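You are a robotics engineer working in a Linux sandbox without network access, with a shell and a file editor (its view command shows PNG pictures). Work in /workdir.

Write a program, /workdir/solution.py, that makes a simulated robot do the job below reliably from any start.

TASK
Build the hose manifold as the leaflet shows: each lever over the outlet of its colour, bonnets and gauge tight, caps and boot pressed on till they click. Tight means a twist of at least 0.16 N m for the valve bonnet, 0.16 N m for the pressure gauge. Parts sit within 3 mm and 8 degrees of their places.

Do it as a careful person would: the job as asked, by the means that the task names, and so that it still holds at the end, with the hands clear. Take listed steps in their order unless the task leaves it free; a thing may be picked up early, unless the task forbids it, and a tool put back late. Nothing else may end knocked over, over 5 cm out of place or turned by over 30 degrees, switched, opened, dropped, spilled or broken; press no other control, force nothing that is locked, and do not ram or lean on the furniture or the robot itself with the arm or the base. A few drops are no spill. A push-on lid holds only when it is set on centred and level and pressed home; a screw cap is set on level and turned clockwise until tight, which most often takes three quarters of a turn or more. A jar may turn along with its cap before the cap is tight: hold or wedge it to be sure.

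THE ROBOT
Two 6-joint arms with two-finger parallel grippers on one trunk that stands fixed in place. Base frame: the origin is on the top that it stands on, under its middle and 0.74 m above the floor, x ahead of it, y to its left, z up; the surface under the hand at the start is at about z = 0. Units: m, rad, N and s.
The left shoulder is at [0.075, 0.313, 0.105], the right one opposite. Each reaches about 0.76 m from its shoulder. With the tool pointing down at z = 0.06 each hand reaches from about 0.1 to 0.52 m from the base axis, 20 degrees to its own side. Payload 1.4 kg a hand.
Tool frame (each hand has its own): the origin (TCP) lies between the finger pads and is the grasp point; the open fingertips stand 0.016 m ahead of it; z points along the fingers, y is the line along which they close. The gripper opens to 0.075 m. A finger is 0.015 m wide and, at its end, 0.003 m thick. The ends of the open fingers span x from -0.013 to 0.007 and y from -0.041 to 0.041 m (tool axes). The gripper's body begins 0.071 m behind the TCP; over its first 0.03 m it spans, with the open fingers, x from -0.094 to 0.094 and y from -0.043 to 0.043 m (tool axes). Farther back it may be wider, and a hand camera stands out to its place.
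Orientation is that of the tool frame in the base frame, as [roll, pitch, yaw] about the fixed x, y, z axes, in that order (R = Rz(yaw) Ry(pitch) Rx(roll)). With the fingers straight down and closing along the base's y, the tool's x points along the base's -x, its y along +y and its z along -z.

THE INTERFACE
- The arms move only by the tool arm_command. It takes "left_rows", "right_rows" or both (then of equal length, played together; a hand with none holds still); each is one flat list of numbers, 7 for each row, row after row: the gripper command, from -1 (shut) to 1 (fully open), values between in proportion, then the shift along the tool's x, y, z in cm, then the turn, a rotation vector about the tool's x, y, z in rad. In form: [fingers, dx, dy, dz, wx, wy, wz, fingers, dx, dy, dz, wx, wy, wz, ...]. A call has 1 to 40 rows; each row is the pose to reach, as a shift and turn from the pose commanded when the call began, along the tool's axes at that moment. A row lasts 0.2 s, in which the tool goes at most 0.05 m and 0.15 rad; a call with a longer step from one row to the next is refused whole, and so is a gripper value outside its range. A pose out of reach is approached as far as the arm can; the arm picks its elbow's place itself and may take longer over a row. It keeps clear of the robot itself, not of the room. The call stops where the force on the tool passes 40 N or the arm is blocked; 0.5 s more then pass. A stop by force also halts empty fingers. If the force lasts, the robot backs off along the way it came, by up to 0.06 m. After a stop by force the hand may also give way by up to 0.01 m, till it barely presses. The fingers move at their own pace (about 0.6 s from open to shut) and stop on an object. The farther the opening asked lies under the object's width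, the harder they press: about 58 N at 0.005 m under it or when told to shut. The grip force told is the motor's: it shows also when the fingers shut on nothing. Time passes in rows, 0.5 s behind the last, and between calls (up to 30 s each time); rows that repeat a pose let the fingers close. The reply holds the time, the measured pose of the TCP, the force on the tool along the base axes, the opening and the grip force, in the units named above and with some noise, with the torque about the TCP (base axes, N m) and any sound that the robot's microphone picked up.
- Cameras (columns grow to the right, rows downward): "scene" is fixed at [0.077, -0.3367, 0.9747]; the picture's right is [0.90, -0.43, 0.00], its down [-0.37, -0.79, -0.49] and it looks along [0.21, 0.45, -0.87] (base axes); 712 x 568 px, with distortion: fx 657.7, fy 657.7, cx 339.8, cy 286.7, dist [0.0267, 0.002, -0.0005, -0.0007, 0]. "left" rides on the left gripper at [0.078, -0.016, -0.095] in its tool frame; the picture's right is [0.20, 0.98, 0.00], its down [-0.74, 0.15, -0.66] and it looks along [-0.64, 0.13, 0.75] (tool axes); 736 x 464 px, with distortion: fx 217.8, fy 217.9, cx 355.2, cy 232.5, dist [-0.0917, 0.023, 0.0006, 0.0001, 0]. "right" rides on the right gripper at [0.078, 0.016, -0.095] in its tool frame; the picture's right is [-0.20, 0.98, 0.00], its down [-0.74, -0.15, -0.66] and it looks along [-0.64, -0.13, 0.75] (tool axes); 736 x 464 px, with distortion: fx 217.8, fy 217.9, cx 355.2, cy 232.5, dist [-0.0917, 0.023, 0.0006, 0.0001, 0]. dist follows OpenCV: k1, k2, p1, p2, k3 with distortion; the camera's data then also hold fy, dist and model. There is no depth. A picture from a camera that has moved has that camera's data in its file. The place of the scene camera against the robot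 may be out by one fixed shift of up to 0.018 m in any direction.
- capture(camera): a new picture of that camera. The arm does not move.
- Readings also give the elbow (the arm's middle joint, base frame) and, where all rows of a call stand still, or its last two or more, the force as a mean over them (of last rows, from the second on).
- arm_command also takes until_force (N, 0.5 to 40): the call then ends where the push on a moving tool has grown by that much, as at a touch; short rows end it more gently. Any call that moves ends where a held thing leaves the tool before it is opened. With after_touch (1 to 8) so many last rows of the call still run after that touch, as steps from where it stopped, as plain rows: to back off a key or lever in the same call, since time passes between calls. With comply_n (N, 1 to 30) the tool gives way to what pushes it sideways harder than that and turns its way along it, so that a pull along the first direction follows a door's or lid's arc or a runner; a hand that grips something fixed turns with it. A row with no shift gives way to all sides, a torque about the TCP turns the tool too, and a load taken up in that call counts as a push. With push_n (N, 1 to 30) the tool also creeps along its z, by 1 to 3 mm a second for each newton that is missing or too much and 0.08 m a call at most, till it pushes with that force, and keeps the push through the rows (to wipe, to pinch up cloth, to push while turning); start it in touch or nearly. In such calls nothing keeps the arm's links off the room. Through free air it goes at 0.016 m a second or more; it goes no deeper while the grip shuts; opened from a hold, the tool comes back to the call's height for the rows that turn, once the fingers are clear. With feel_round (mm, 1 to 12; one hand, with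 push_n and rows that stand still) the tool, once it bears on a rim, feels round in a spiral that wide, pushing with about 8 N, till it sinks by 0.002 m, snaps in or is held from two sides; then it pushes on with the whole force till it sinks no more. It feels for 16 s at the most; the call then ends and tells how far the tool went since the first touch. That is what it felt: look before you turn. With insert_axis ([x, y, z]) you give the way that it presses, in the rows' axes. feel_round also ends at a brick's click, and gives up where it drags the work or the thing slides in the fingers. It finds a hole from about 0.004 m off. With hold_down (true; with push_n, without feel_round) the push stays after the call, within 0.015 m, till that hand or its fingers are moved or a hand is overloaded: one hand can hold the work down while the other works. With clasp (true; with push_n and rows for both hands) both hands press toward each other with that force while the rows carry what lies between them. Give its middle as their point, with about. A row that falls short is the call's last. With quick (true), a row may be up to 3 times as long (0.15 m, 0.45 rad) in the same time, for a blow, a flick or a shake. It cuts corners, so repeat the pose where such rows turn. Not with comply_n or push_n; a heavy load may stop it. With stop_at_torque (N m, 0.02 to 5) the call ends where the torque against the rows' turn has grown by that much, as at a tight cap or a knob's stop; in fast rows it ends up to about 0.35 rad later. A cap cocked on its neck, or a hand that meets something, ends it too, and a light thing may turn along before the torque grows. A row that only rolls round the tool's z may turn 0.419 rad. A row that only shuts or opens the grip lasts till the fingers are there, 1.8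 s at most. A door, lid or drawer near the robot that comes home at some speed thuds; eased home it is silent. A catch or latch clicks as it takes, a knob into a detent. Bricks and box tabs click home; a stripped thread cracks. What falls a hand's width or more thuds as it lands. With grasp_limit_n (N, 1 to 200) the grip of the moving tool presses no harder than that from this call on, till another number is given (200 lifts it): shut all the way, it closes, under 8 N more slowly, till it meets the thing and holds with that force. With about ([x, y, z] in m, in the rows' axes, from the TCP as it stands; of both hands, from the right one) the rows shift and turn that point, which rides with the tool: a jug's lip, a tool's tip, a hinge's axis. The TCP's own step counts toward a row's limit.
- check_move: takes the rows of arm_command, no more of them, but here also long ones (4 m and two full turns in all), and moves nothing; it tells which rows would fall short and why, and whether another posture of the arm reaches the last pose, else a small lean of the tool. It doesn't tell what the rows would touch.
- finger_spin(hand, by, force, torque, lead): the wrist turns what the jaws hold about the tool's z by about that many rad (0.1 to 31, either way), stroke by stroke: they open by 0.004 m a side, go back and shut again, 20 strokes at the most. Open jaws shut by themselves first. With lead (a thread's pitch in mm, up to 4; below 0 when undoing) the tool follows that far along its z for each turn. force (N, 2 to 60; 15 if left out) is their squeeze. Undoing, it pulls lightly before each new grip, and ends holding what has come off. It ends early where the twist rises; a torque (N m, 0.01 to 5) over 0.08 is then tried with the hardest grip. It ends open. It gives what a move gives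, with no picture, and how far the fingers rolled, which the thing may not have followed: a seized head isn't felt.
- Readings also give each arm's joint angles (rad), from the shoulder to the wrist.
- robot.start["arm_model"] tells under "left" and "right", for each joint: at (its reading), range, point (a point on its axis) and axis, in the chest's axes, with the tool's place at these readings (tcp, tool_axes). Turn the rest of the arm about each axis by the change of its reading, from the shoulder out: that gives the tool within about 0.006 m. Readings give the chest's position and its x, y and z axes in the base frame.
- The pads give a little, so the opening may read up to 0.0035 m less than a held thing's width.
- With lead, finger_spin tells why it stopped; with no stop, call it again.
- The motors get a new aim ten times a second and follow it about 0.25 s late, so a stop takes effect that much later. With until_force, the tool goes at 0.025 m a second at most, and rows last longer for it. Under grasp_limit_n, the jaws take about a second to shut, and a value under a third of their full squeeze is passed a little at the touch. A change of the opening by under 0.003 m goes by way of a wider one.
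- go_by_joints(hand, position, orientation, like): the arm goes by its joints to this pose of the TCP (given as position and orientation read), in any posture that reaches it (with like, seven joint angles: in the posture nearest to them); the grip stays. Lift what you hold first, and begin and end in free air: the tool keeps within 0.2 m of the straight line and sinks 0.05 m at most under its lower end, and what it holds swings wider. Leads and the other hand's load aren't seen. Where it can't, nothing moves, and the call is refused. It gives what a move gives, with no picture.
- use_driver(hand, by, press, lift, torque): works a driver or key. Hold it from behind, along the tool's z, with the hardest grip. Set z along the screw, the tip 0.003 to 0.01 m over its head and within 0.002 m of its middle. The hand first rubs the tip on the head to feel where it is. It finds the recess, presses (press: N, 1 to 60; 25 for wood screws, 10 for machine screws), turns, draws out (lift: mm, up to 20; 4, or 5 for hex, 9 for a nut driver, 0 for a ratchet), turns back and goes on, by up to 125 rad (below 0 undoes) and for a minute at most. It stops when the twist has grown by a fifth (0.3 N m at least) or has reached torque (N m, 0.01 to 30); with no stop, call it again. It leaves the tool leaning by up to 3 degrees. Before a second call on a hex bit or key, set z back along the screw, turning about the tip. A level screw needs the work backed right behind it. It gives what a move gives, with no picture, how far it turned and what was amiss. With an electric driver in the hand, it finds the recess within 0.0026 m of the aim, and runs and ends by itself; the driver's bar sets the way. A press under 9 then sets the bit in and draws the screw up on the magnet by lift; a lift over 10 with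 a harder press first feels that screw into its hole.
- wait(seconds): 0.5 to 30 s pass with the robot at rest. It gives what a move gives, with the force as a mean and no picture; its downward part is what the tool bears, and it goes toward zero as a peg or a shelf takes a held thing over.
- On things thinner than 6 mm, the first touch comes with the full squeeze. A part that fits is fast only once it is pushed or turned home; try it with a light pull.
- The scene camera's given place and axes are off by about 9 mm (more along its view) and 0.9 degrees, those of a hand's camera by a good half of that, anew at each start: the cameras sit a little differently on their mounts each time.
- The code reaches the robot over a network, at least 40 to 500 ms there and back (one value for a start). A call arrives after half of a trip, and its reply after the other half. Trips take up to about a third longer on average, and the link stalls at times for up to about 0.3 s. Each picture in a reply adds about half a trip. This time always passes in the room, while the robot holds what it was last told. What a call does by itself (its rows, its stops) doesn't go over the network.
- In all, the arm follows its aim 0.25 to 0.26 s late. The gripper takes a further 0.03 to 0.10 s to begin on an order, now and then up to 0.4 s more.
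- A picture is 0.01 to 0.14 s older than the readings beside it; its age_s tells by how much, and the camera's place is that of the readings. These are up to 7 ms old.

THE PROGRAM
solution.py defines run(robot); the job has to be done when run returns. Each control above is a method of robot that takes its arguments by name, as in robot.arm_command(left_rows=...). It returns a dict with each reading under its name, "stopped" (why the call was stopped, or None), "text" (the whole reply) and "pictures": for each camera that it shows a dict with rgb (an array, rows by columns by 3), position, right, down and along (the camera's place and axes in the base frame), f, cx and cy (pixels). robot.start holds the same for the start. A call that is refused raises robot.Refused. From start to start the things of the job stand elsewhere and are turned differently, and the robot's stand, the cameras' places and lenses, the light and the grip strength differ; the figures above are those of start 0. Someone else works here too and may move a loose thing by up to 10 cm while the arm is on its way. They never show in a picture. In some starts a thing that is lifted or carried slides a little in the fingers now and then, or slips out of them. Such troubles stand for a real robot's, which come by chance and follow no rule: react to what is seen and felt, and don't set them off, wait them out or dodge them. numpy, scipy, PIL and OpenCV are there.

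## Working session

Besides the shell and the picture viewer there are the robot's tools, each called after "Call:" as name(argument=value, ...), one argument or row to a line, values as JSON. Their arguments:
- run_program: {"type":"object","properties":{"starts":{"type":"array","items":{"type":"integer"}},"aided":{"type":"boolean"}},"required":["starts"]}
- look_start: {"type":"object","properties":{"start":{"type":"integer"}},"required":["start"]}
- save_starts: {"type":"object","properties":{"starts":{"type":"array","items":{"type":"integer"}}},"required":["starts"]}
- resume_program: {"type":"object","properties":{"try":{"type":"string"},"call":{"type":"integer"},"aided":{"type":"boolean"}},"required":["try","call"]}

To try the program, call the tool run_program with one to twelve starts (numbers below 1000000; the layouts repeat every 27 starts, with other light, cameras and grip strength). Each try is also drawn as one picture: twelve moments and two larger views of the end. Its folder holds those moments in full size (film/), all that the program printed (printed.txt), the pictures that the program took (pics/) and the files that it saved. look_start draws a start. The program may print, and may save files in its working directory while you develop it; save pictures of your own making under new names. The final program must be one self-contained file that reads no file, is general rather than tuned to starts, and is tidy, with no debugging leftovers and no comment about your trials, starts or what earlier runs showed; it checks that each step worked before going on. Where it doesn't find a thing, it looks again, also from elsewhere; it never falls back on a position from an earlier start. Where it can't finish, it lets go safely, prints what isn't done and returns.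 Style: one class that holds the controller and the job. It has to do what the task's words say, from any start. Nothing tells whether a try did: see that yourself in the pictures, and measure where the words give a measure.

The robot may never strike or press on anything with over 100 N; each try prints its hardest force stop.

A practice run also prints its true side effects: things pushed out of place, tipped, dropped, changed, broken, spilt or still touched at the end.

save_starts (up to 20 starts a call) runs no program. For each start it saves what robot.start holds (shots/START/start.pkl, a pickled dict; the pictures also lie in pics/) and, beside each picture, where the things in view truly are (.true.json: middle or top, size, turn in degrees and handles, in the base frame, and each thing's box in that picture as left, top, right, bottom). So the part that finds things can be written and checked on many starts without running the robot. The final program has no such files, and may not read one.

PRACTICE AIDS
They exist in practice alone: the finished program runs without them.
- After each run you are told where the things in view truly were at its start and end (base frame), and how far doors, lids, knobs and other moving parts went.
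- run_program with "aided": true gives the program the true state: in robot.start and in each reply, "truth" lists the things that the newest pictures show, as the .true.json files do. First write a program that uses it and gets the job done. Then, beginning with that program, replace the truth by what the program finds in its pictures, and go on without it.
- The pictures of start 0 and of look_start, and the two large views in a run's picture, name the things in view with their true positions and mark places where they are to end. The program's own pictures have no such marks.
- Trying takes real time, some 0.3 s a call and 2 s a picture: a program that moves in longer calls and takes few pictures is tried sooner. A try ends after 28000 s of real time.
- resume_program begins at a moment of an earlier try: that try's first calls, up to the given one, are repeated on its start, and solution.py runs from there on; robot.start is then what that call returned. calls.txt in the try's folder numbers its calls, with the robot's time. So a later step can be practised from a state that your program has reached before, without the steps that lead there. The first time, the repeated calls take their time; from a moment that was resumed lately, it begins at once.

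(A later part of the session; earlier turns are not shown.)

```bash
cd /workdir; cat src/a_head.py src/b_shapes.py
```

```text
"""Builds the hose manifold with two soft arms and their hand cameras."""
import re
from itertools import combinations, permutations, product
from types import SimpleNamespace as Record

import cv2
import numpy as np
from scipy.optimize import least_squares
from scipy.spatial.transform import Rotation

inv, norm, rad = np.linalg.inv, np.linalg.norm, np.radians
MM = 0.001


def turn(vector):
    return cv2.Rodrigues(np.asarray(vector, float))[0]


def turn_of(matrix):
    return Rotation.from_matrix(matrix).as_rotvec()


def pose(position=(0, 0, 0), axes=np.eye(3)):
    result = np.eye(4)
    result[:3, :3], result[:3, 3] = axes, position
    return result


def nudge(six):
    return pose(six[:3], turn(six[3:6]))


def upright(position, yaw=0.0):
    return pose(position, turn([0, 0, yaw]))


def hand_pose(position, yaw, tilt, roll=0.0):
    """Fingers down and leaning toward yaw by tilt; without roll they close along a level line."""
    return pose(position, turn([0, 0, yaw]) @ turn([0, np.pi - tilt, 0]) @ turn([0, 0, -roll]))


def moved(frame, shift):
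    return pose(frame[:3, 3] + shift, frame[:3, :3])


def carry(frame, points):
    return np.asarray(points, float) @ frame[:3, :3].T + frame[:3, 3]


def unit(vectors):
    return vectors / np.maximum(norm(vectors, axis=-1, keepdims=True), 1e-12)


def wrap(angle, period=2 * np.pi):
    return (angle + period / 2) % period - period / 2


def bearing(vector):
    return np.arctan2(vector[1], vector[0])


def polar(angle, length=1.0):
    return length * np.array([np.cos(angle), np.sin(angle), 0.0])


def tightness(room):
    """What it costs, against degrees of an awkward grasp, if the hand has only so much room."""
    return 2000 * max(0.012 - room, 0) + 8000 * max(0.004 - room, 0)


def without(items, item):
    return [other for other in items if other is not item]


UP = np.array([0.0, 0.0, 1.0])
TIP = pose((-0.002, 0, 0.016))  # the middle of the fingertips, in the tool frame
JOINTS = [0, 1, 3, 4, 5, 6]
STIFFNESS = np.array([80, 80, 80, 10, 10, 10.0])
FRICTION = np.array([8, 7.5, 19, 11, 11, 13]) * 1e-3  # rad by which a joint trails its command
LOAD_FRICTION = np.array([0, 1.4, 0, 0, 0, 0]) * 1e-3  # and by how much more for each N m that it bears
ELBOW_STRAIGHT, LEAST_ELBOW = 0.24, 0.33
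# How far an arm may be off: joint offsets, camera shift and turn, sag per N m, and its base's shift and lean.
ERROR_SIZES = np.r_[10, 30, 30, 50, 50, 50, [5] * 3, [10] * 3, [3] * 6, 15, 3, 5, 6, 15] * 1e-3
ERRORS = len(ERROR_SIZES)
# Corners of a finger in mm from the middle of the fingertips; y counts outward from its pad.
FINGER = np.array([(9, 0, 0), (-7, 0, 0), (9, 3, 0), (-7, 3, 0), (0, 30, -56), (9, 0, -81), (0, 20, -81),
                   (-92, 0, -81), (-92, 10, -81)])
OPEN_TIPS = np.array([(9.3, -39.5, 0), (9.3, 39.5, 0)]) * MM
WIDEST = 0.075
HANDLE_WIDTH = 0.0193  # of a lever
TRAVEL_HEIGHT = 0.145  # above everything on the table
SWING_REACH = 0.2, 0.44  # clear of the arm's own base, and short of the leaflet
FIRST_TWIST = rad(35)  # after which a thread holds against a pull
RELAY_COST = 30  # of putting a part down and taking it anew, against degrees of an awkward grasp
AMPLE_ROOM, LEAST_ROOM = 0.008, 0.004  # for the hand as it mounts a part
PITCH = 0.095  # from valve to valve
PORT = np.array([0.083, 0, 0])  # from the middle valve


def part(width, grip, mass, home, edges, turns=0, clicks=False, tilt=10, proud=6):
    return Record(width=width * MM, grip=grip * MM, mass=mass, home=home * MM, edges=np.array(edges) * MM,
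                  turns=turns, clicks=clicks, tilt=tilt, proud=proud * MM)


# What the jaws read as they hold it; height of the fingertips over its foot (0: they feel for the table); mass;
# height of its foot when it is home; heights at which its foot must pass an edge on the way there.
PARTS = {
    "plug": part(13.4, 62, 0.32, 16, [72]),
    "ring": part(30.6, 0, 0.02, 64, [111, 90], proud=10),  # the bonnet pushes it home
    "bonnet": part(51.1, 10, 0.28, 62.5, [93, 72], turns=3),
    "gauge": part(43, 23, 0.16, 70.5, [79.4], turns=4, tilt=25),
    "boot": part(53.9, 9, 0.02, 90.5, [106], clicks=True),
    "collar": part(25.5, 0, 0.01, 84, [111], proud=4),
    "cap": part(18, 0, 0.0, 111.5, [120], clicks=True),
    **{colour + " lever": part(22.1, 0, 0.11, 93, [120, 111]) for colour in ("green", "yellow", "blue")},
}
# Where to try a part that meets an edge: mm ahead and to the left.
SEARCH = [(0, 0), (0, 0), (1, 0), (-1, 0), (2, 0), (-2, 0), (0.5, 0.8), (0.5, -0.8), (-1, 0.8), (-1, -0.8), (3, 0), (-3, 0)]
# Places to look from: heading, reach, height, tilt, roll (degrees and m).
LOOKOUTS = {
    "right": [(30, 0.3, 0.16, 10, 0), (45, 0.42, 0.165, 17, 0), (66, 0.31, 0.15, 6, -75), (60, 0.22, 0.145, 2, 0),
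              (40, 0.3, 0.15, 6, 75), (20, 0.36, 0.24, 28, 0), (12, 0.43, 0.16, 17, 0), (5, 0.3, 0.15, 6, 75),
              (25, 0.33, 0.145, 6, -70), (-12, 0.36, 0.15, 12, 0), (-15, 0.22, 0.145, 2, 0), (15, 0.18, 0.14, 2, 0)],
    "left": [(-45, 0.22, 0.145, 2, 0), (-35, 0.3, 0.15, 6, 75), (-30, 0.42, 0.165, 17, 0), (-15, 0.3, 0.15, 6, -75),
             (-8, 0.33, 0.24, 28, 0), (2, 0.42, 0.165, 17, 0), (15, 0.3, 0.15, 6, 75), (30, 0.42, 0.165, 17, 75),
             (35, 0.44, 0.16, 20, 0), (18, 0.42, 0.165, 17, -75), (45, 0.54, 0.165, 33, -75), (45, 0.3, 0.15, 6, -75),
             (45, 0.19, 0.145, 2, -75), (15, 0.18, 0.14, 2, 0), (45, 0.33, 0.24, 28, 0), (65, 0.42, 0.165, 17, 0),
             (75, 0.2, 0.145, 2, 0)],
}

# ------------------------------------------------------------------ shapes (lengths in mm)

PLAIN, RED, BRASS, GREEN, BLUE, BLACK, WHITE, STEEL = range(8)
ALONG_X, ALONG_Y = turn([0, np.pi / 2, 0]), turn([-np.pi / 2, 0, 0])


def solid(half, low, high, colour, hole=None, at=(0, 0, 0), axes=np.eye(3), edges="TBStb"):
    """A cylinder (half is a radius) or a block (half is a pair). Its edges are those at the Top, Bottom
    and Sides, and at the top and bottom of its hole."""
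    return Record(round=np.isscalar(half), half=np.array(half) * MM, low=low * MM, high=high * MM, colour=colour,
                  hole=None if hole is None else np.array(hole) * MM, frame=pose(np.array(at) * MM, axes), edges=edges)


def placed(solids, frame):
    return [Record(**{**vars(s), "frame": frame @ s.frame}) for s in solids]


def lever_shape(colour):
    return [solid((13.3, 11.1), 0, 14.8, STEEL, (6.6, 4.3), edges="TBSt"),
            solid((10, 5.3), 3, 11.3, STEEL, at=(23.3, 0, 0), edges="T"),
            solid((27.3, 9.3), 2, 13, colour, at=(60.3, 0, 0), edges="TB")]


SHAPES = {
    "plug": [solid(15.75, 0, 47.6, BRASS), solid(7, 47.6, 74, STEEL), solid((5.65, 3.8), 74, 95, STEEL),
             solid(3.25, 95, 104, STEEL)],
    "ring": [solid(15.5, 0.5, 13.7, WHITE, 7.3)],
    "bonnet": [solid(25.3, 0, 21.4, BRASS, 7.5, edges="TBSt")],
    "gauge": [solid(21.7, 17, 37, STEEL, edges="BS"), solid(19.7, 36, 37.3, WHITE, edges="T"),
              solid(10, 8.5, 17, BRASS, edges=""), solid(6, 0, 8.5, BRASS, edges="BS")],
    "boot": [solid(27, 0, 19.8, BLACK, 19.6, edges="TBSt")],
    "collar": [solid(13.1, 0.7, 8.3, BLACK, 7.55)],
    "green lever": lever_shape(GREEN), "yellow lever": lever_shape(BRASS), "blue lever": lever_shape(BLUE),
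    "cap": [solid(9.5, 0.5, 9.7, RED), solid(6.5, 9.7, 12.8, RED, edges="T")],
    "stand": [solid((30, 30), 0, 5, BRASS, edges="T"), solid(20, 5, 19, BRASS, 7.4, edges="TBSt")],
    "seat": [solid(20.4, 61, 72, BRASS, 16.6, edges="TSt"), solid(26, 5, 58, RED, 17, edges="")],
    "port": [solid(13, 76, 79.4, BRASS, 6.4, edges="Tt"), solid(24, 5, 60, RED, edges="")],
}
TIPPED = {"gauge": (47, 90, 180), "plug": (90,), "bonnet": (90, 180)}  # angles at which these stay lying
ON_EDGE = pose(UP * 0.0111, turn([np.pi / 2, 0, 0]))  # a lever on its narrow side
# A lever that has lain upside down, as it leans on its handle's end, about to fall flat the right way up.
TOPPLING = pose((0.0876, 0, 0), turn([0, rad(74), 0])) @ pose((-0.0876, 0, 0.015), turn([np.pi, 0, 0]))
LEVER_HOLE = Record(**{**vars(lever_shape(PLAIN)[0]), "edges": "t"})
GAUGE_STEM = solid(8.5, 0, 17, BRASS)  # thread and nut as one
# The plug with a round head, while it isn't known which way its flats lie.
ANY_PLUG = [*SHAPES["plug"][:2], solid(6, 74, 95, STEEL, edges=""), SHAPES["plug"][3]]
PLUG_STEM = [Record(**{**vars(s), "edges": "S" * (s.colour == STEEL)}) for s in ANY_PLUG]
END_FOR_END = pose(UP * ANY_PLUG[0].high, turn([np.pi, 0, 0]))  # leaves a plug's body where it is
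BODY = [solid((33, 126), 0, 60, RED, at=(62, 0, 0)), solid((30, 44), 0, 82, STEEL, at=(106, 0, 0)),
        *(solid((53, 26), 0, 58, RED, at=(-22, side * PITCH / MM, 0)) for side in (1, 0, -1))]
ROBOT = [solid(53, 0, 58, BLACK), solid(38, 58, 110, BLACK), solid(20, 110, 1000, BLACK),
         *(solid((45, 100), 0, 12, BLACK, at=(55, y, 0)) for y in (300, -300))]
ARM_BASE = [solid(50, 0, 140, BLACK)]
LEAFLET = [solid((100, 215), 0, 300, WHITE, at=(94, 0, -34), axes=turn([0, rad(20), 0]))]  # from the middle of its foot


def tipped(kind, angle):
    """The pose of a round thing that rests on the table, tipped over by angle."""
    sin, cos = abs(np.sin(rad(angle))), np.cos(rad(angle))
    height = max(s.half * sin - z * cos for s in SHAPES[kind] if s.round for z in (s.low, s.high))
    return pose(UP * height, turn([0, rad(angle), 0]))


def rests(kind):
    """The ways in which a thing may rest, each with the headings that look different."""
    headings = rad(np.arange(0, 360, 12))
    if "lever" in kind:
        return [(np.eye(4), headings), (ON_EDGE, headings)]
    return [(np.eye(4), headings[:8 if kind == "stand" else 1]),
            *((tipped(kind, angle), headings[:1 if angle == 180 else None]) for angle in TIPPED.get(kind, ()))]


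def stances(kind, frame):
    """The ways of putting down a thing that lay at frame: upright, or at least more so than it was."""
    poses = [tipped(kind, side * angle) for angle in TIPPED.get(kind, ()) for side in (1, -1)]
    return [np.eye(4), *(stance for stance in poses if stance[2, 2] > frame[2, 2] + 0.1)]


def on_edge(kind, frame):
    return "lever" in kind and frame[2, 2] < 0.5


def lying_shape(kind, frame):
    """The solids by which a thing that rests at frame is told best."""
    if on_edge(kind, frame):  # its handle is rounded
        return [*SHAPES[kind][:2], solid((27.3, 7.8), 0, 15, main_solid(kind).colour, at=(60.3, 0, 0), edges="TB")]
    return SHAPES[kind][:2 if kind == "plug" else None]


def shape_of(kind):
    return ANY_PLUG if kind == "plug" else SHAPES[kind]


def main_solid(kind):
    return next(s for s in SHAPES[kind] if s.colour != STEEL)


def middle_of(kind, main=None):
    main = main or main_solid(kind)
    return main.frame[:3, 3] + UP * (main.high if main.colour == WHITE else (main.low + main.high) / 2)


def top_of(solids):
    return max(s.high + s.frame[2, 3] for s in solids)


def clearance(solids, points):
    """How far each point stays off the solids, which count as reaching down to the table."""
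    least = np.full(len(points), 1.0)
    for s in solids:
        local = (points - s.frame[:3, 3]) @ s.frame[:3, :3]
        beside = norm(local[:, :2], axis=1) - s.half if s.round else (abs(local[:, :2]) - s.half).max(1)
        below = s.low - local[:, 2] if s.frame[2, 2] < 0.95 else -1
        least = np.minimum(least, np.maximum(np.maximum(beside, below), local[:, 2] - s.high))
    return least


def hand_points():
    """Points all over one finger, and over the gripper's body and camera."""
    lines = np.vstack([np.linspace(*ends, 12) for ends in combinations(FINGER, 2)])
    finger = lines[np.unique(np.round(lines / 8), axis=0, return_index=True)[1]]
    body = list(product(range(-92, 97, 17), range(-44, 45, 22), [-87]))
    camera = unit(np.array(list(product((-1, 0, 1), repeat=3)), float)) * [20, 36, 20] + [80, 0, -111]
    return finger * MM, np.vstack([body, camera]) * MM


FINGER_POINTS, PALM_POINTS = hand_points()
WEB_POINTS = FINGER_POINTS[FINGER_POINTS[:, 2] < -0.025] * [1, 0, 1]  # where the fingers' backs meet as they shut


def palm_height(hand):
    return carry(hand, PALM_POINTS)[:, 2].min()


def chord(is_round, half, start, direction):
    """Where rays enter and leave an endless cylinder or square tube."""
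    start, direction = start[:2], np.where(abs(direction[:, :2]) < 1e-9, 1e-9, direction[:, :2])
    if is_round:
        a, b = (direction ** 2).sum(1), direction @ start
        root = np.sqrt(np.maximum(b * b - a * (start @ start - half * half), 0))
        return (-b - root) / a, (-b + root) / a
    one, other = (-half - start) / direction, (half - start) / direction
    return np.minimum(one, other).max(1), np.maximum(one, other).min(1)


def cast(solids, eye, rays):
    """How far each ray goes, in lengths of itself, and the colour that it meets."""
    reach, colour = np.full(len(rays), np.inf), np.full(len(rays), -1)
    for s in solids:
        start, direction = (eye - s.frame[:3, 3]) @ s.frame[:3, :3], rays @ s.frame[:3, :3]
        slope = np.where(abs(direction[:, 2]) < 1e-9, 1e-9, direction[:, 2])
        one, other = (s.low + 1e-4 - start[2]) / slope, (s.high - 1e-4 - start[2]) / slope
        enter, leave = chord(s.round, s.half - 1e-4, start, direction)
        enter, leave = np.maximum(enter, np.minimum(one, other)), np.minimum(leave, np.maximum(one, other))
        inside = np.zeros(len(rays), bool)
        if s.hole is not None:
            hole_in, hole_out = chord(s.round, s.hole + 1e-4, start, direction)
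            inside = (hole_in < enter) & (enter < hole_out)
            enter = np.where(inside, hole_out, enter)
        hit = (enter < leave) & (enter > 0) & (enter < reach)
        reach[hit], colour[hit] = enter[hit], np.where(inside, STEEL, s.colour)[hit]
    return reach, colour


def edges_of(solids, eye, step):
    """Points on the edges and outlines of solids, and the direction of the edge at each."""
    all_points, all_directions = [], []
    for s in solids:
        seen_from, points, directions, lines = carry(inv(s.frame), eye), [], [], []
        for half, z, name in ((s.half, s.high, "T"), (s.half, s.low, "B"), (s.hole, s.high, "t"), (s.hole, s.low, "b")):
            if half is None or name not in s.edges:
                continue
            if s.round:
                angles = np.linspace(0, 2 * np.pi, max(12, int(2 * np.pi * half / step)), endpoint=False)
                points.append(np.c_[half * np.cos(angles), half * np.sin(angles), z + 0 * angles])
                directions.append(np.c_[-np.sin(angles), np.cos(angles), 0 * angles])
            else:
                corners = [(*(half * sign), z) for sign in ((1, 1), (-1, 1), (-1, -1), (1, -1))]
                lines += [(corners[i - 1], corners[i]) for i in range(4)]
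        if "S" in s.edges:
            feet = [] if s.round else [s.half * (i, j) for i in (1, -1) for j in (1, -1)]
            if s.round and norm(seen_from[:2]) > 1.05 * s.half:
                spread = np.arccos(s.half / norm(seen_from[:2]))
                feet = [polar(bearing(seen_from) + side * spread, s.half)[:2] for side in (1, -1)]
            lines += [((*foot, s.low), (*foot, s.high)) for foot in feet]
        for first, last in np.array(lines):
            count = max(2, int(norm(last - first) / step))
            points.append(first + (last - first) * (np.arange(count)[:, None] + 0.5) / count)
            directions.append(np.tile(unit(last - first), (count, 1)))
        if points:
            all_points.append(carry(s.frame, np.vstack(points)))
            all_directions.append(np.vstack(directions) @ s.frame[:3, :3].T)
    return np.vstack(all_points), np.vstack(all_directions)


# ------------------------------------------------------------------ pictures


def camera_pose(picture):
    axes = np.transpose([picture["right"], picture["down"], picture["along"]])
    return pose(picture["position"], Rotation.from_matrix(axes).as_matrix())


def read_pose(reply, hand):
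    return pose(reply[hand + "_position"], Rotation.from_euler("xyz", reply[hand + "_orientation"]).as_matrix()) @ TIP


def to_pixels(view, points):
    """Where points, given in the camera's frame, show in the picture."""
    depth = np.maximum(points[..., 2], 1e-3)
    x, y = points[..., 0] / depth, points[..., 1] / depth
    k1, k2, p1, p2, k3 = view.distortion
    r = x * x + y * y
    gain = 1 + r * (k1 + r * (k2 + r * k3))
    return np.stack([x * gain + 2 * p1 * x * y + p2 * (r + 2 * x * x),
                     y * gain + p1 * (r + 2 * y * y) + 2 * p2 * x * y], -1) * view.focal + view.centre


def project(view, points):
    return to_pixels(view, carry(inv(view.pose), points))


def rays_of(view, pixels):
    """The directions, in the base frame, in which pixels look."""
    seen = np.clip((np.reshape(pixels, (-1, 2)) - view.centre) / view.focal, -1.8, 1.8)
    flat = np.c_[seen, np.ones(len(seen))]
    for _ in range(8):
        flat[:, :2] += 0.7 * (seen - (to_pixels(view, flat) - view.centre) / view.focal)
    return unit(flat @ view.pose[:3, :3].T)


def on_level(view, pixels, height):
    rays, eye = rays_of(view, pixels), view.pose[:3, 3]
    return eye + rays * ((height - eye[2]) / np.minimum(rays[:, 2], -1e-3))[:, None]


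def value_at(image, pixels):
    height, width = image.shape[:2]
    return image[np.clip(np.round(pixels[..., 1]), 0, height - 1).astype(int),
                 np.clip(np.round(pixels[..., 0]), 0, width - 1).astype(int)]


def colours_of(image, grey):
    """Names the colour of each pixel; grey is the colour of the table."""
    hue, saturation, value = cv2.split(cv2.cvtColor((image * (grey.mean() / grey)).astype(np.float32), cv2.COLOR_RGB2HSV))
    light = image.mean(2)
    small = cv2.resize(light.astype(np.uint8), None, fx=0.25, fy=0.25, interpolation=cv2.INTER_AREA)
    around = cv2.resize(cv2.medianBlur(small, 27), light.shape[::-1]).astype(np.float32)
    colours = np.zeros(light.shape, np.uint8)
    colours[(light > np.minimum(1.1 * around + 3, (around + 255) / 2)) & (saturation < 0.25)] = WHITE
    colours[(light < 0.6 * around) | (value < 0.42 * np.median(light[:350]))] = BLACK
    strong = (saturation > 0.3) & (saturation * value > 16)
    for colour, low, high in ((BRASS, 21, 66), (GREEN, 85, 175), (BLUE, 195, 250)):
        colours[strong & (hue > low) & (hue < high)] = colour
    colours[strong & (saturation > 0.42) & ((hue < 21) | (hue > 340))] = RED
    brass = cv2.morphologyEx((colours == BRASS).astype(np.uint8), cv2.MORPH_CLOSE, np.ones((9, 9)))
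    colours[(brass > 0) & (colours == WHITE)] = BRASS  # gleams
    return colours


def outline(view, solids, frame, blockers=()):
    """The visible edges of solids at frame: their points (in that frame), pixels and normals in the picture."""
    eye = carry(inv(frame), view.pose[:3, 3])
    points, directions = edges_of(solids, eye, norm(eye - solids[0].frame[:3, 3] - UP * solids[0].high) / 150)
    to_camera = inv(view.pose) @ frame
    pixels = to_pixels(view, carry(to_camera, points))
    along = unit(to_pixels(view, carry(to_camera, points + 1e-4 * directions)) - pixels)
    shows = value_at(view.open, pixels) & (carry(to_camera, points)[:, 2] > 0.02)
    shows &= cast([*solids, *placed(blockers, inv(frame))], eye, points - eye)[0] > 0.999
    return points[shows], pixels[shows], along[shows][:, ::-1] * [1, -1]


def nearest_edges(view, pixels, normals, window):
    """How far along each normal the picture has an edge, and how distinct that edge is (0 to 1)."""
    steps = np.arange(-window - 1.5, window + 1.51, 0.5)
    where = (pixels[:, None] + normals[:, None] * steps[:, None]).astype(np.float32)
    profile = cv2.remap(view.image, where[..., 0], where[..., 1], cv2.INTER_LINEAR, borderMode=cv2.BORDER_REPLICATE)
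    slope, steps = norm(profile[:, 2:] - profile[:, :-2], axis=2), steps[1:-1]
    peaks = (slope[:, 1:-1] >= slope[:, :-2]) & (slope[:, 1:-1] > slope[:, 2:])
    best = (peaks * np.sqrt(slope[:, 1:-1]) * np.exp(-0.5 * (steps[1:-1] / window) ** 2)).argmax(1) + 1
    before, peak, after = (slope[np.arange(len(pixels)), best + i] for i in (-1, 0, 1))
    offset = steps[best] + np.clip(0.25 * (before - after) / np.minimum(before - 2 * peak + after, -1e-6), -0.5, 0.5)
    return offset, peaks.any(1) * np.clip((peak - 3) / 12, 0, 1)


def edge_score(view, solids, frame):
    _, pixels, normals = outline(view, solids, frame)
    if len(pixels) < 12:
        return 0.0
    offsets, weights = nearest_edges(view, pixels, normals, 3)
    return (weights * np.exp(-0.1 * offsets ** 2)).mean()


def best_shift(view, pixels, normals, window):
    """The shift in the picture that lays most of an outline onto edges."""
    steps = np.arange(-window, window + 1)
    shifts = np.stack(np.meshgrid(steps, steps), -1).reshape(-1, 2)
    where = pixels[:, None] + shifts
    right, down = ((value_at(view.image, where + e) - value_at(view.image, where - e)) / 2 for e in np.eye(2))
    across = norm(right * normals[:, None, :1] + down * normals[:, None, 1:], axis=2)
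    along = norm(right * normals[:, None, 1:] - down * normals[:, None, :1], axis=2)
    scores = np.clip((across - along) / (across + 6), 0, 1).mean(0)
    return shifts[(scores * (1 - 0.15 * (norm(shifts, axis=1) / window) ** 2)).argmax()]


def fit(view, solids, frame, spread, search=0, blockers=(), pivot=(0, 0, 0), axes=np.eye(3)):
    """Lays solids onto the edges in a picture, starting from frame.

    spread tells how far the frame may be off: shifts along axes, and turns about the base's axes at pivot.
    Returns the new frame and the share of the outline that lies on edges."""
    spread, state, anchor = np.array(spread, float) + 1e-7, np.zeros(6), carry(frame, pivot)

    def frame_at(six):
        return pose(anchor + axes @ six[:3], turn(six[3:])) @ pose(-anchor) @ frame

    for window in ((0,) if search else ()) + (3, 2, 1.5, 1.5):
        points, pixels, normals = outline(view, solids, frame_at(state), blockers)
        if len(points) < 12:
            return frame, 0.0
        if window:
            offsets, weights = nearest_edges(view, pixels, normals, window)
        else:
            offsets, weights = normals @ best_shift(view, pixels, normals, search), np.ones(len(points))
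        jacobian = np.transpose([((project(view, carry(frame_at(state + 1e-5 * e), points)) - pixels) * normals).sum(1)
                                 for e in np.eye(6)]) / 1e-5
        weights = weights * min(1, 80 / len(points))
        step = np.zeros(6)
        for scale in (window + 1, window / 2 + 0.1, window / 3 + 0.1):
            robust = weights / (1 + ((offsets - jacobian @ step) / scale) ** 2)
            step = np.linalg.solve(jacobian.T @ (jacobian * robust[:, None]) + np.diag(spread ** -2),
                                   jacobian.T @ (offsets * robust) - state / spread ** 2)
        state = state + step
    on_edges = (abs(offsets - jacobian @ step) < 0.8) * weights / min(1, 80 / len(points))
    return frame_at(state), on_edges.mean()


def colour_match(view, solids, frame, blockers=()):
    """How well the colours in the picture are those of solids at frame (0 to 1), and the share that is in view."""
    solids = placed(solids, frame)
    corners = project(view, edges_of(solids, view.pose[:3, 3], 0.008)[0])
    low, high = corners.min(0), corners.max(0)
    low, high = low - 0.12 * (high - low) - 2, high + 0.12 * (high - low) + 2
    pixels = np.stack(np.meshgrid(*np.linspace(low, high, 28).T), -1).reshape(-1, 2)
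    rays, eye = rays_of(view, pixels), view.pose[:3, 3]
    reach, expected = cast(solids, eye, rays)
    shows = value_at(view.open, pixels) & (cast(blockers, eye, rays)[0] >= reach)
    seen, outside = value_at(view.colours, pixels), shows & (expected < 0)
    patches = [(colour, shows & (expected == colour)) for colour in dict.fromkeys(s.colour for s in solids)]
    patches = [(colour, where) for colour, where in patches if colour != STEEL and where.sum() >= 10]
    if not patches:
        return 0.0, 0.0
    right = min((seen[where] == colour).mean() for colour, where in patches if where.sum() >= patches[0][1].sum())
    return right - (seen[outside] == patches[0][0]).sum() / max(outside.sum(), 100), shows[expected >= 0].mean()
```

```bash
cd /workdir; cat src/c_motion.py
```

```text
class Trouble(Exception):
    """A step did not work."""


class DeadEnd(Exception):
    """A step can't be done."""


class ManifoldBuilder:
    def __init__(self, robot):
        self.robot, self.reply = robot, robot.start
        self.left, self.right = self.arms = [self.make_arm(name) for name in ("left", "right")]
        self.shots, self.marks, self.things = [], [], []  # pictures, all things ever seen, and those that lie about
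        self.body, self.valves, self.port, self.leaflet = None, [], None, []
        self.tried = []  # grasps that were tried since the last one that worked
        self.unsteady = {"gauge", "plug"}  # what may have fallen over
        self.inverted = set()  # levers that lie upside down
        self.station = None  # the one in work
        self.fast = False  # whether the part in work has clicked home or has been screwed tight

    # ---------------------------------------------------------------- the arms

    def make_arm(self, name):
        start = self.robot.start
        model, chest = start["arm_model"][name], np.array(start["chest position"])
        tcp = pose(model["tcp"] + chest, Rotation.from_matrix(np.transpose(model["tool_axes"])).as_matrix())
        arm = Record(name=name, side=1 if name == "left" else -1, tip=tcp @ TIP, opening=WIDEST,
                     zero=np.array(model["at"])[JOINTS], limits=np.array(model["range"])[JOINTS].T,
                     points=np.array(model["point"])[JOINTS] + chest, axes=unit(np.array(model["axis"])[JOINTS]),
                     errors=np.zeros(ERRORS), grey=None, width=start[name + "_width"], held=None, parked=False,
                     in_step=False, touches=[])
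        arm.base = arm.points[0] * [1, 1, 0]
        arm.mount = inv(read_pose(start, name)) @ camera_pose(start["pictures"][name])
        arm.q = arm.aim = arm.zero
        return arm

    def forward(self, arm, q):
        """The fingertips' pose, and a point and the axis of each joint."""
        rotation, shift, points, axes = np.eye(3), np.zeros(3), [], []
        for point, axis, angle in zip(arm.points, arm.axes, q - arm.zero):
            points.append(rotation @ point + shift)
            axes.append(rotation @ axis)
            rotation = rotation @ turn(axis * angle)
            shift = points[-1] - rotation @ point
        return pose(shift, rotation) @ arm.tip, np.array(points), np.array(axes)

    def jacobian(self, arm, q, point=None):
        tip, points, axes = self.forward(arm, q)
        return np.vstack([np.cross(axes, (tip[:3, 3] if point is None else point) - points).T, axes.T])

    def inverse(self, arm, goal, q=None, margin=0.0):
        """Joint angles for a pose of the fingertips, or None if it is out of reach."""
        if q is None:
            q = np.array([bearing(goal[:3, 3] - arm.base) * arm.axes[0, 2], 0.4, 1.4, 1.2, np.pi / 2, 0])
        weights = np.array([1, 1, 1, 0.2, 0.2, 0.2])
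        for _ in range(25):
            tip, points, axes = self.forward(arm, q)
            error = np.r_[goal[:3, 3] - tip[:3, 3], cv2.Rodrigues(goal[:3, :3] @ tip[:3, :3].T)[0].ravel()] * weights
            if norm(error) < 2e-5:
                return q
            jacobian = np.vstack([np.cross(axes, tip[:3, 3] - points).T, axes.T]) * weights[:, None]
            step = jacobian.T @ np.linalg.solve(jacobian @ jacobian.T + 1e-6 * np.eye(6), error)
            q = np.clip(q + step * min(1, 0.5 / abs(step).max()), arm.limits[0] + margin, arm.limits[1] - margin)
        return None

    def weight_torque(self, arm, q):
        tip, points, axes = self.forward(arm, q)
        masses = [(1.5, (points[1] + points[2]) / 2, 2), (1.0, (points[2] + points[3]) / 2, 3),
                  (0.45, points[4], 4), (0.4, points[5], 5), (0.7, carry(tip, [0, 0, -0.106]), 6)]
        return sum(mass * (np.cross(centre - points, -9.81 * UP) * axes).sum(1) * (np.arange(6) < joints)
                   for mass, centre, joints in masses)

    def bend(self, arm, q, errors):
        """By how much the joints truly lie off their readings."""
        return errors[:6] + errors[12:18] * self.weight_torque(arm, q)

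    def footing(self, arm, errors):
        return pose(arm.base) @ nudge(np.r_[errors[18:], 0]) @ pose(-arm.base)

    def tip(self, arm, q=None, errors=None):
        """Where the fingertips truly are."""
        q, errors = arm.q if q is None else q, arm.errors if errors is None else errors
        return self.footing(arm, errors) @ self.forward(arm, q + self.bend(arm, q, errors))[0]

    def tip_height(self, arm, q=None, errors=None):
        """The height of the fingertips' lowest corner."""
        return carry(self.tip(arm, q, errors), FINGER[:2] * MM)[:, 2].min()

    def joints_for(self, arm, goal, q=None, margin=0.03):
        """The joint readings at which the fingertips truly are at goal, or None."""
        q = self.inverse(arm, inv(self.footing(arm, arm.errors)) @ goal, q)
        if q is None:
            return None
        q = q - self.bend(arm, q - arm.errors[:6], arm.errors)
        inside = (q > arm.limits[0] + margin).all() and (q < arm.limits[1] - margin).all()
        return q if inside and q[2] > LEAST_ELBOW + margin else None

    def nearest_joints(self, arm, goal, q):
        """Joint angles that bring the fingertips to a place, turned as nearly like goal as they can be."""
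        def miss(q):
            tip = self.tip(arm, q)
            return np.r_[(goal - tip)[:3, 3], 0.02 * turn_of(goal[:3, :3] @ tip[:3, :3].T)]

        low, high = arm.limits + [[0.02], [-0.02]]
        low[2] = LEAST_ELBOW
        best = least_squares(miss, np.clip(q, low, high), bounds=(low, high))
        if norm(best.fun[:3]) > 0.015:
            raise Trouble("a place is out of reach")
        return best.x

    def blend(self, arm, tip, q, doubt):
        """The joint angles that best agree with a read pose and with the angles q, which may be off by doubt."""
        here, noise = self.forward(arm, q)[0], np.repeat([0.0001, 0.0006], 3)
        error = np.r_[(tip - here)[:3, 3], turn_of(tip[:3, :3] @ here[:3, :3].T)] / noise
        jacobian = self.jacobian(arm, q) / noise[:, None]
        return q + np.linalg.solve(jacobian.T @ jacobian + np.eye(6) / doubt ** 2, jacobian.T @ error)

    def note(self, arm, reply):
        self.reply = reply
        [self.say("   >>", l[:200]) for l in reply["text"].split("\n") if not l.startswith(("time", "left", "right", "chest", "taken", "stops so", "head pan"))] #D
        arm.q = self.blend(arm, read_pose(reply, arm.name), np.array(reply[arm.name + "_joint angles"])[JOINTS], 0.0008)
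        arm.width = reply[arm.name + "_width"]
        sounds = [word for word in re.findall("[a-z]+", reply["text"]) if word in ("snap", "pop")]
        if sounds:
            self.fast = sounds[-1] == "snap"

    def take_command(self, arm, q):
        """Makes the commanded pose known exactly."""
        tcp = self.forward(arm, q)[0] @ inv(TIP)
        reply = self.robot.go_by_joints(hand=arm.name, position=tcp[:3, 3].tolist(),
                                        orientation=Rotation.from_matrix(tcp[:3, :3]).as_euler("xyz").tolist())
        arm.aim, arm.in_step = q, True
        self.note(arm, reply)

    def rows_for(self, arm, path):
        origin, numbers = inv(self.forward(arm, arm.aim)[0] @ inv(TIP)), []
        for q in path:
            step = origin @ self.forward(arm, q)[0] @ inv(TIP)
            numbers += [np.clip(2 * arm.opening / WIDEST - 1, -1, 1), *step[:3, 3] * 100, *turn_of(step[:3, :3])]
        return {arm.name + "_rows": [float(x) for x in numbers]}

    def short_steps(self, arm, first, last):
        """Joint angles from first to last, in steps that a row can make."""
        step = inv(self.forward(arm, first)[0] @ inv(TIP)) @ self.forward(arm, last)[0] @ inv(TIP)
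        count = int(max(norm(step[:3, 3]) / 0.045, norm(turn_of(step[:3, :3])) / 0.138)) + 1
        between = np.linspace(first, last, count + 1)
        return [last] if count == 1 else [q for ends in zip(between, between[1:]) for q in self.short_steps(arm, *ends)]

    def drive(self, arm, path, opening=None, **options):
        """Commands the joint angles in path; False if the arm is stopped."""
        if opening is not None:
            arm.opening = opening
        path = [arm.aim, *np.clip(path, *(arm.limits + [[0.003], [-0.003]]))]
        rows = [q for ends in zip(path, path[1:]) for q in self.short_steps(arm, *ends)]
        for first in range(0, len(rows), 40):
            q = rows[first:first + 40][-1]
            before = arm.q #D
            reply = self.robot.arm_command(**self.rows_for(arm, rows[first:first + 40]), **options)
            arm.aim = arm.q if reply["stopped"] else q
            self.note(arm, reply)
            self.robot.lags.append((arm.side, arm.held and arm.held.kind, before, q, arm.q, rows[-4:], self.weight_torque(arm, arm.q), self.jacobian(arm, arm.q)[2])) #D
            if reply["stopped"] or "out of reach" in reply["text"]:
                arm.aim, arm.in_step = arm.q, False
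            if arm.held and ("left the tool" in reply["text"] or arm.width < arm.held.width - 0.005):
                kind, arm.held = arm.held.kind, None
                self.unsteady.add(kind)
                raise Trouble(f"the {kind} slipped out of the fingers")
            if arm.aim is not q:
                return False
        return True

    def lead_for(self, arm, change, q=None):
        """How far the command must be ahead for the joints to move by change against friction and the held load."""
        q = arm.q if q is None else q
        friction = FRICTION + LOAD_FRICTION * abs(self.weight_torque(arm, q))
        load = PARTS[arm.held.kind].mass * 9.81 * self.jacobian(arm, q)[2] / STIFFNESS if arm.held else 0
        return load + np.clip(change / 0.002, -1, 1) * friction

    def follow(self, arm, path, opening=None, rest=1, **options):
        """Moves the joints along path, allowing for their friction."""
        before = [arm.q, *path]
        aims = [q + self.lead_for(arm, q - before[max(i - 1, 0)], q) for i, q in enumerate(path)]
        return self.drive(arm, aims + aims[-1:] * rest, opening, **options)

    def joint_path(self, arm, poses):
        """Joint angles for poses. Where one is out of reach, the hand leans outward till it isn't."""
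        path = [arm.q]
        for goal in poses:
            across = polar(bearing(goal[:3, 3] - arm.base) - np.pi / 2)
            leans = (pose(goal[:3, 3], turn(across * rad(lean)) @ goal[:3, :3]) for lean in range(0, 40, 2))
            solutions = (self.joints_for(arm, leaned, path[-1], margin=0.01) for leaned in leans)
            q = next((q for q in solutions if q is not None), None)
            path.append(self.nearest_joints(arm, goal, path[-1]) if q is None else q)
        return path[1:]

    def glide(self, arm, goal, step=0.015, **options):
        """Moves the fingertips in a straight line."""
        start = self.tip(arm)
        shift, twist = goal[:3, 3] - start[:3, 3], turn_of(goal[:3, :3] @ start[:3, :3].T)
        count = int(max(norm(shift) / step, norm(twist) / 0.1)) + 1
        poses = [pose(start[:3, 3] + shift * share, turn(twist * share) @ start[:3, :3])
                 for share in np.arange(1, count + 1) / count]
        return self.follow(arm, self.joint_path(arm, poses), **options)

    def swing(self, arm, start, goal):
        """Poses from start to goal that go round the arm's base."""
        first, last = (bearing(end[:3, 3] - arm.base) for end in (start, goal))
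        one, other = inv(upright(arm.base, first)) @ start, inv(upright(arm.base, last)) @ goal
        rolls = [wrap(bearing(end[:3, 1]) - np.pi / 2) for end in (one, other)]
        levels = [turn([0, 0, -roll]) @ end[:3, :3] for roll, end in zip(rolls, (one, other))]
        twist = turn_of(levels[1] @ levels[0].T)
        count = int(max((abs(last - first) * 0.5 + norm(other[:3, 3] - one[:3, 3])) / 0.035,
                        (abs(last - first) + abs(rolls[1] - rolls[0]) + norm(twist)) / 0.13)) + 1
        return [upright(arm.base, first + (last - first) * share) @ pose(
            one[:3, 3] + (other[:3, 3] - one[:3, 3]) * share,
            turn([0, 0, rolls[0] + (rolls[1] - rolls[0]) * share]) @ turn(twist * share) @ levels[0])
            for share in np.arange(1, count + 1) / count]

    def route(self, arm, goal):
        """Joint angles that go up, round the arm's base over everything, and down to goal."""
        stops = []
        for end in (self.tip(arm), goal):
            hanging = max(end[2, 3] - palm_height(end), PARTS[arm.held.kind].grip if arm.held else 0)
            outward, reach = unit(end[:3, 3] * [1, 1, 0] - arm.base), norm((end[:3, 3] - arm.base)[:2])
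            low, high = (moved(end, UP * max(TRAVEL_HEIGHT + more - end[2, 3], 0)) for more in (0, hanging))
            stops.append([end, low if reach < SWING_REACH[0] else high,
                          moved(high, outward * (np.clip(reach, *SWING_REACH) - reach))])
        nearby = norm((stops[0][0] - goal)[:2, 3]) < 0.06
        stops = stops[0][:3 - nearby] + stops[1][:3 - nearby][::-1]
        return self.joint_path(arm, [p for leg in zip(stops, stops[1:]) for p in self.swing(arm, *leg)])

    def rise(self, arm):
        self.glide(arm, moved(self.tip(arm), UP * max(TRAVEL_HEIGHT - self.tip(arm)[2, 3], 0)), 0.01)

    def fly(self, arm, goal, opening=None):
        if arm.parked:
            self.park(without(self.arms, arm)[0])
        arm.parked = False
        if not arm.in_step:
            self.rise(arm)
            self.take_command(arm, arm.q)
        if not self.follow(arm, self.route(arm, goal), opening, rest=2):
            raise Trouble("the arm was stopped on its way")

    def park(self, arm):
        if not arm.parked:
            heading = arm.side * rad(40)
            self.fly(arm, hand_pose(arm.base + polar(heading, 0.27) + UP * 0.17, heading, rad(14)))
            arm.parked = True

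    def steer(self, arm, goal, tolerance, point=(0, 0, 0), height_tolerance=0.0015, tries=7):
        """Brings a point of the hand to goal with three joints, while friction holds the others still.

        Two wrist joints move it over the table, the shoulder moves it up and down. A joint sticks
        on a short step, so it is tapped along by pulses."""
        extra = np.zeros(6)
        for attempt in range(tries + 1):
            here = carry(self.tip(arm), point)
            miss = goal - here
            if attempt == tries or (norm(miss[:2]) < tolerance and abs(miss[2]) < height_tolerance):
                self.say("      steer", attempt, miss) #D
                return
            jacobian, change = self.jacobian(arm, arm.q + arm.errors[:6], here)[:3], np.zeros(6)
            change[[1, 3, 4]] = np.linalg.lstsq(jacobian[:, [1, 3, 4]], miss, rcond=0.03)[0]
            if abs(change[1] * jacobian[2, 1]) < 0.8 * height_tolerance:
                change[[1, 3, 4]] = 0, *np.linalg.lstsq(jacobian[:2, 3:5], miss[:2], rcond=0.03)[0]
            change[3:5] *= abs(change[3:5]) * norm(jacobian[:2, 3:5], axis=0) > 0.6 * tolerance
            start, way, short = arm.q, np.sign(change), (abs(change) < 0.009) & (STIFFNESS < 20)
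            extra *= extra * way > 0
            step = start + 0.9 * change + self.lead_for(arm, way) + extra
            self.drive(arm, [step + short * (1.3 * change + 0.7 * FRICTION * way),
                             np.where(short, start + change + self.lead_for(arm, 0 * way), step)])
            extra += way * 0.004 * ((arm.q - start) * way < 0.4 * abs(change))

    def dip(self, arm, depth, rows=2):
        """Lowers (or lifts) the hand by the shoulder alone, which hardly moves it sideways; returns how far it sank."""
        height, change = self.tip(arm)[2, 3], np.zeros(6)
        change[1] = -depth / self.jacobian(arm, arm.q)[2, 1]
        lead = self.lead_for(arm, np.sign(change))
        self.drive(arm, [arm.q + lead + change * (row + 1) / rows for row in range(rows)])
        return height - self.tip(arm)[2, 3]

    def dip_drift(self, arm, depth):
        """Where the hand gets to by such a dip."""
        way = self.jacobian(arm, arm.q)[:3, 1]
        return -way / way[2] * depth

    def touch_down(self, arm):
        """Lowers the hand till it bears on something."""
        step = 0.02 * abs(self.jacobian(arm, arm.q)[2, 1])
        for _ in range(6):
            sunk = self.dip(arm, step, rows=3)
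            self.say("      touch", step, sunk, self.tip(arm)[:3, 3]) #D
            if sunk < 0.4 * step:
                return self.rest(arm)
        raise Trouble("the hand found nothing to bear on")

    def press(self, arm, force, point=(0, 0, 0)):
        """Presses straight down with a point of the hand for a moment."""
        start, load = arm.q, self.lead_for(arm, np.zeros(6))
        twist = self.jacobian(arm, start, carry(self.tip(arm), point))[2] * -force / STIFFNESS
        lead = self.lead_for(arm, np.clip(twist / 20, -0.001, 0.001))
        self.drive(arm, [start + lead + twist * share for share in (0.2, 0.4, 0.6, 0.8, 1, 1)])
        self.say("   press", force, self.tip(arm)[:3, 3], self.reply[arm.name + "_wrist_force"]) #D
        self.drive(arm, [start + load] * 2)

    def rest(self, arm, opening=None):
        """Takes all strain off the arm where it stands, and sets the jaws."""
        self.drive(arm, [arm.q + self.lead_for(arm, np.zeros(6))] * (1 if opening is None else 4), opening)
```

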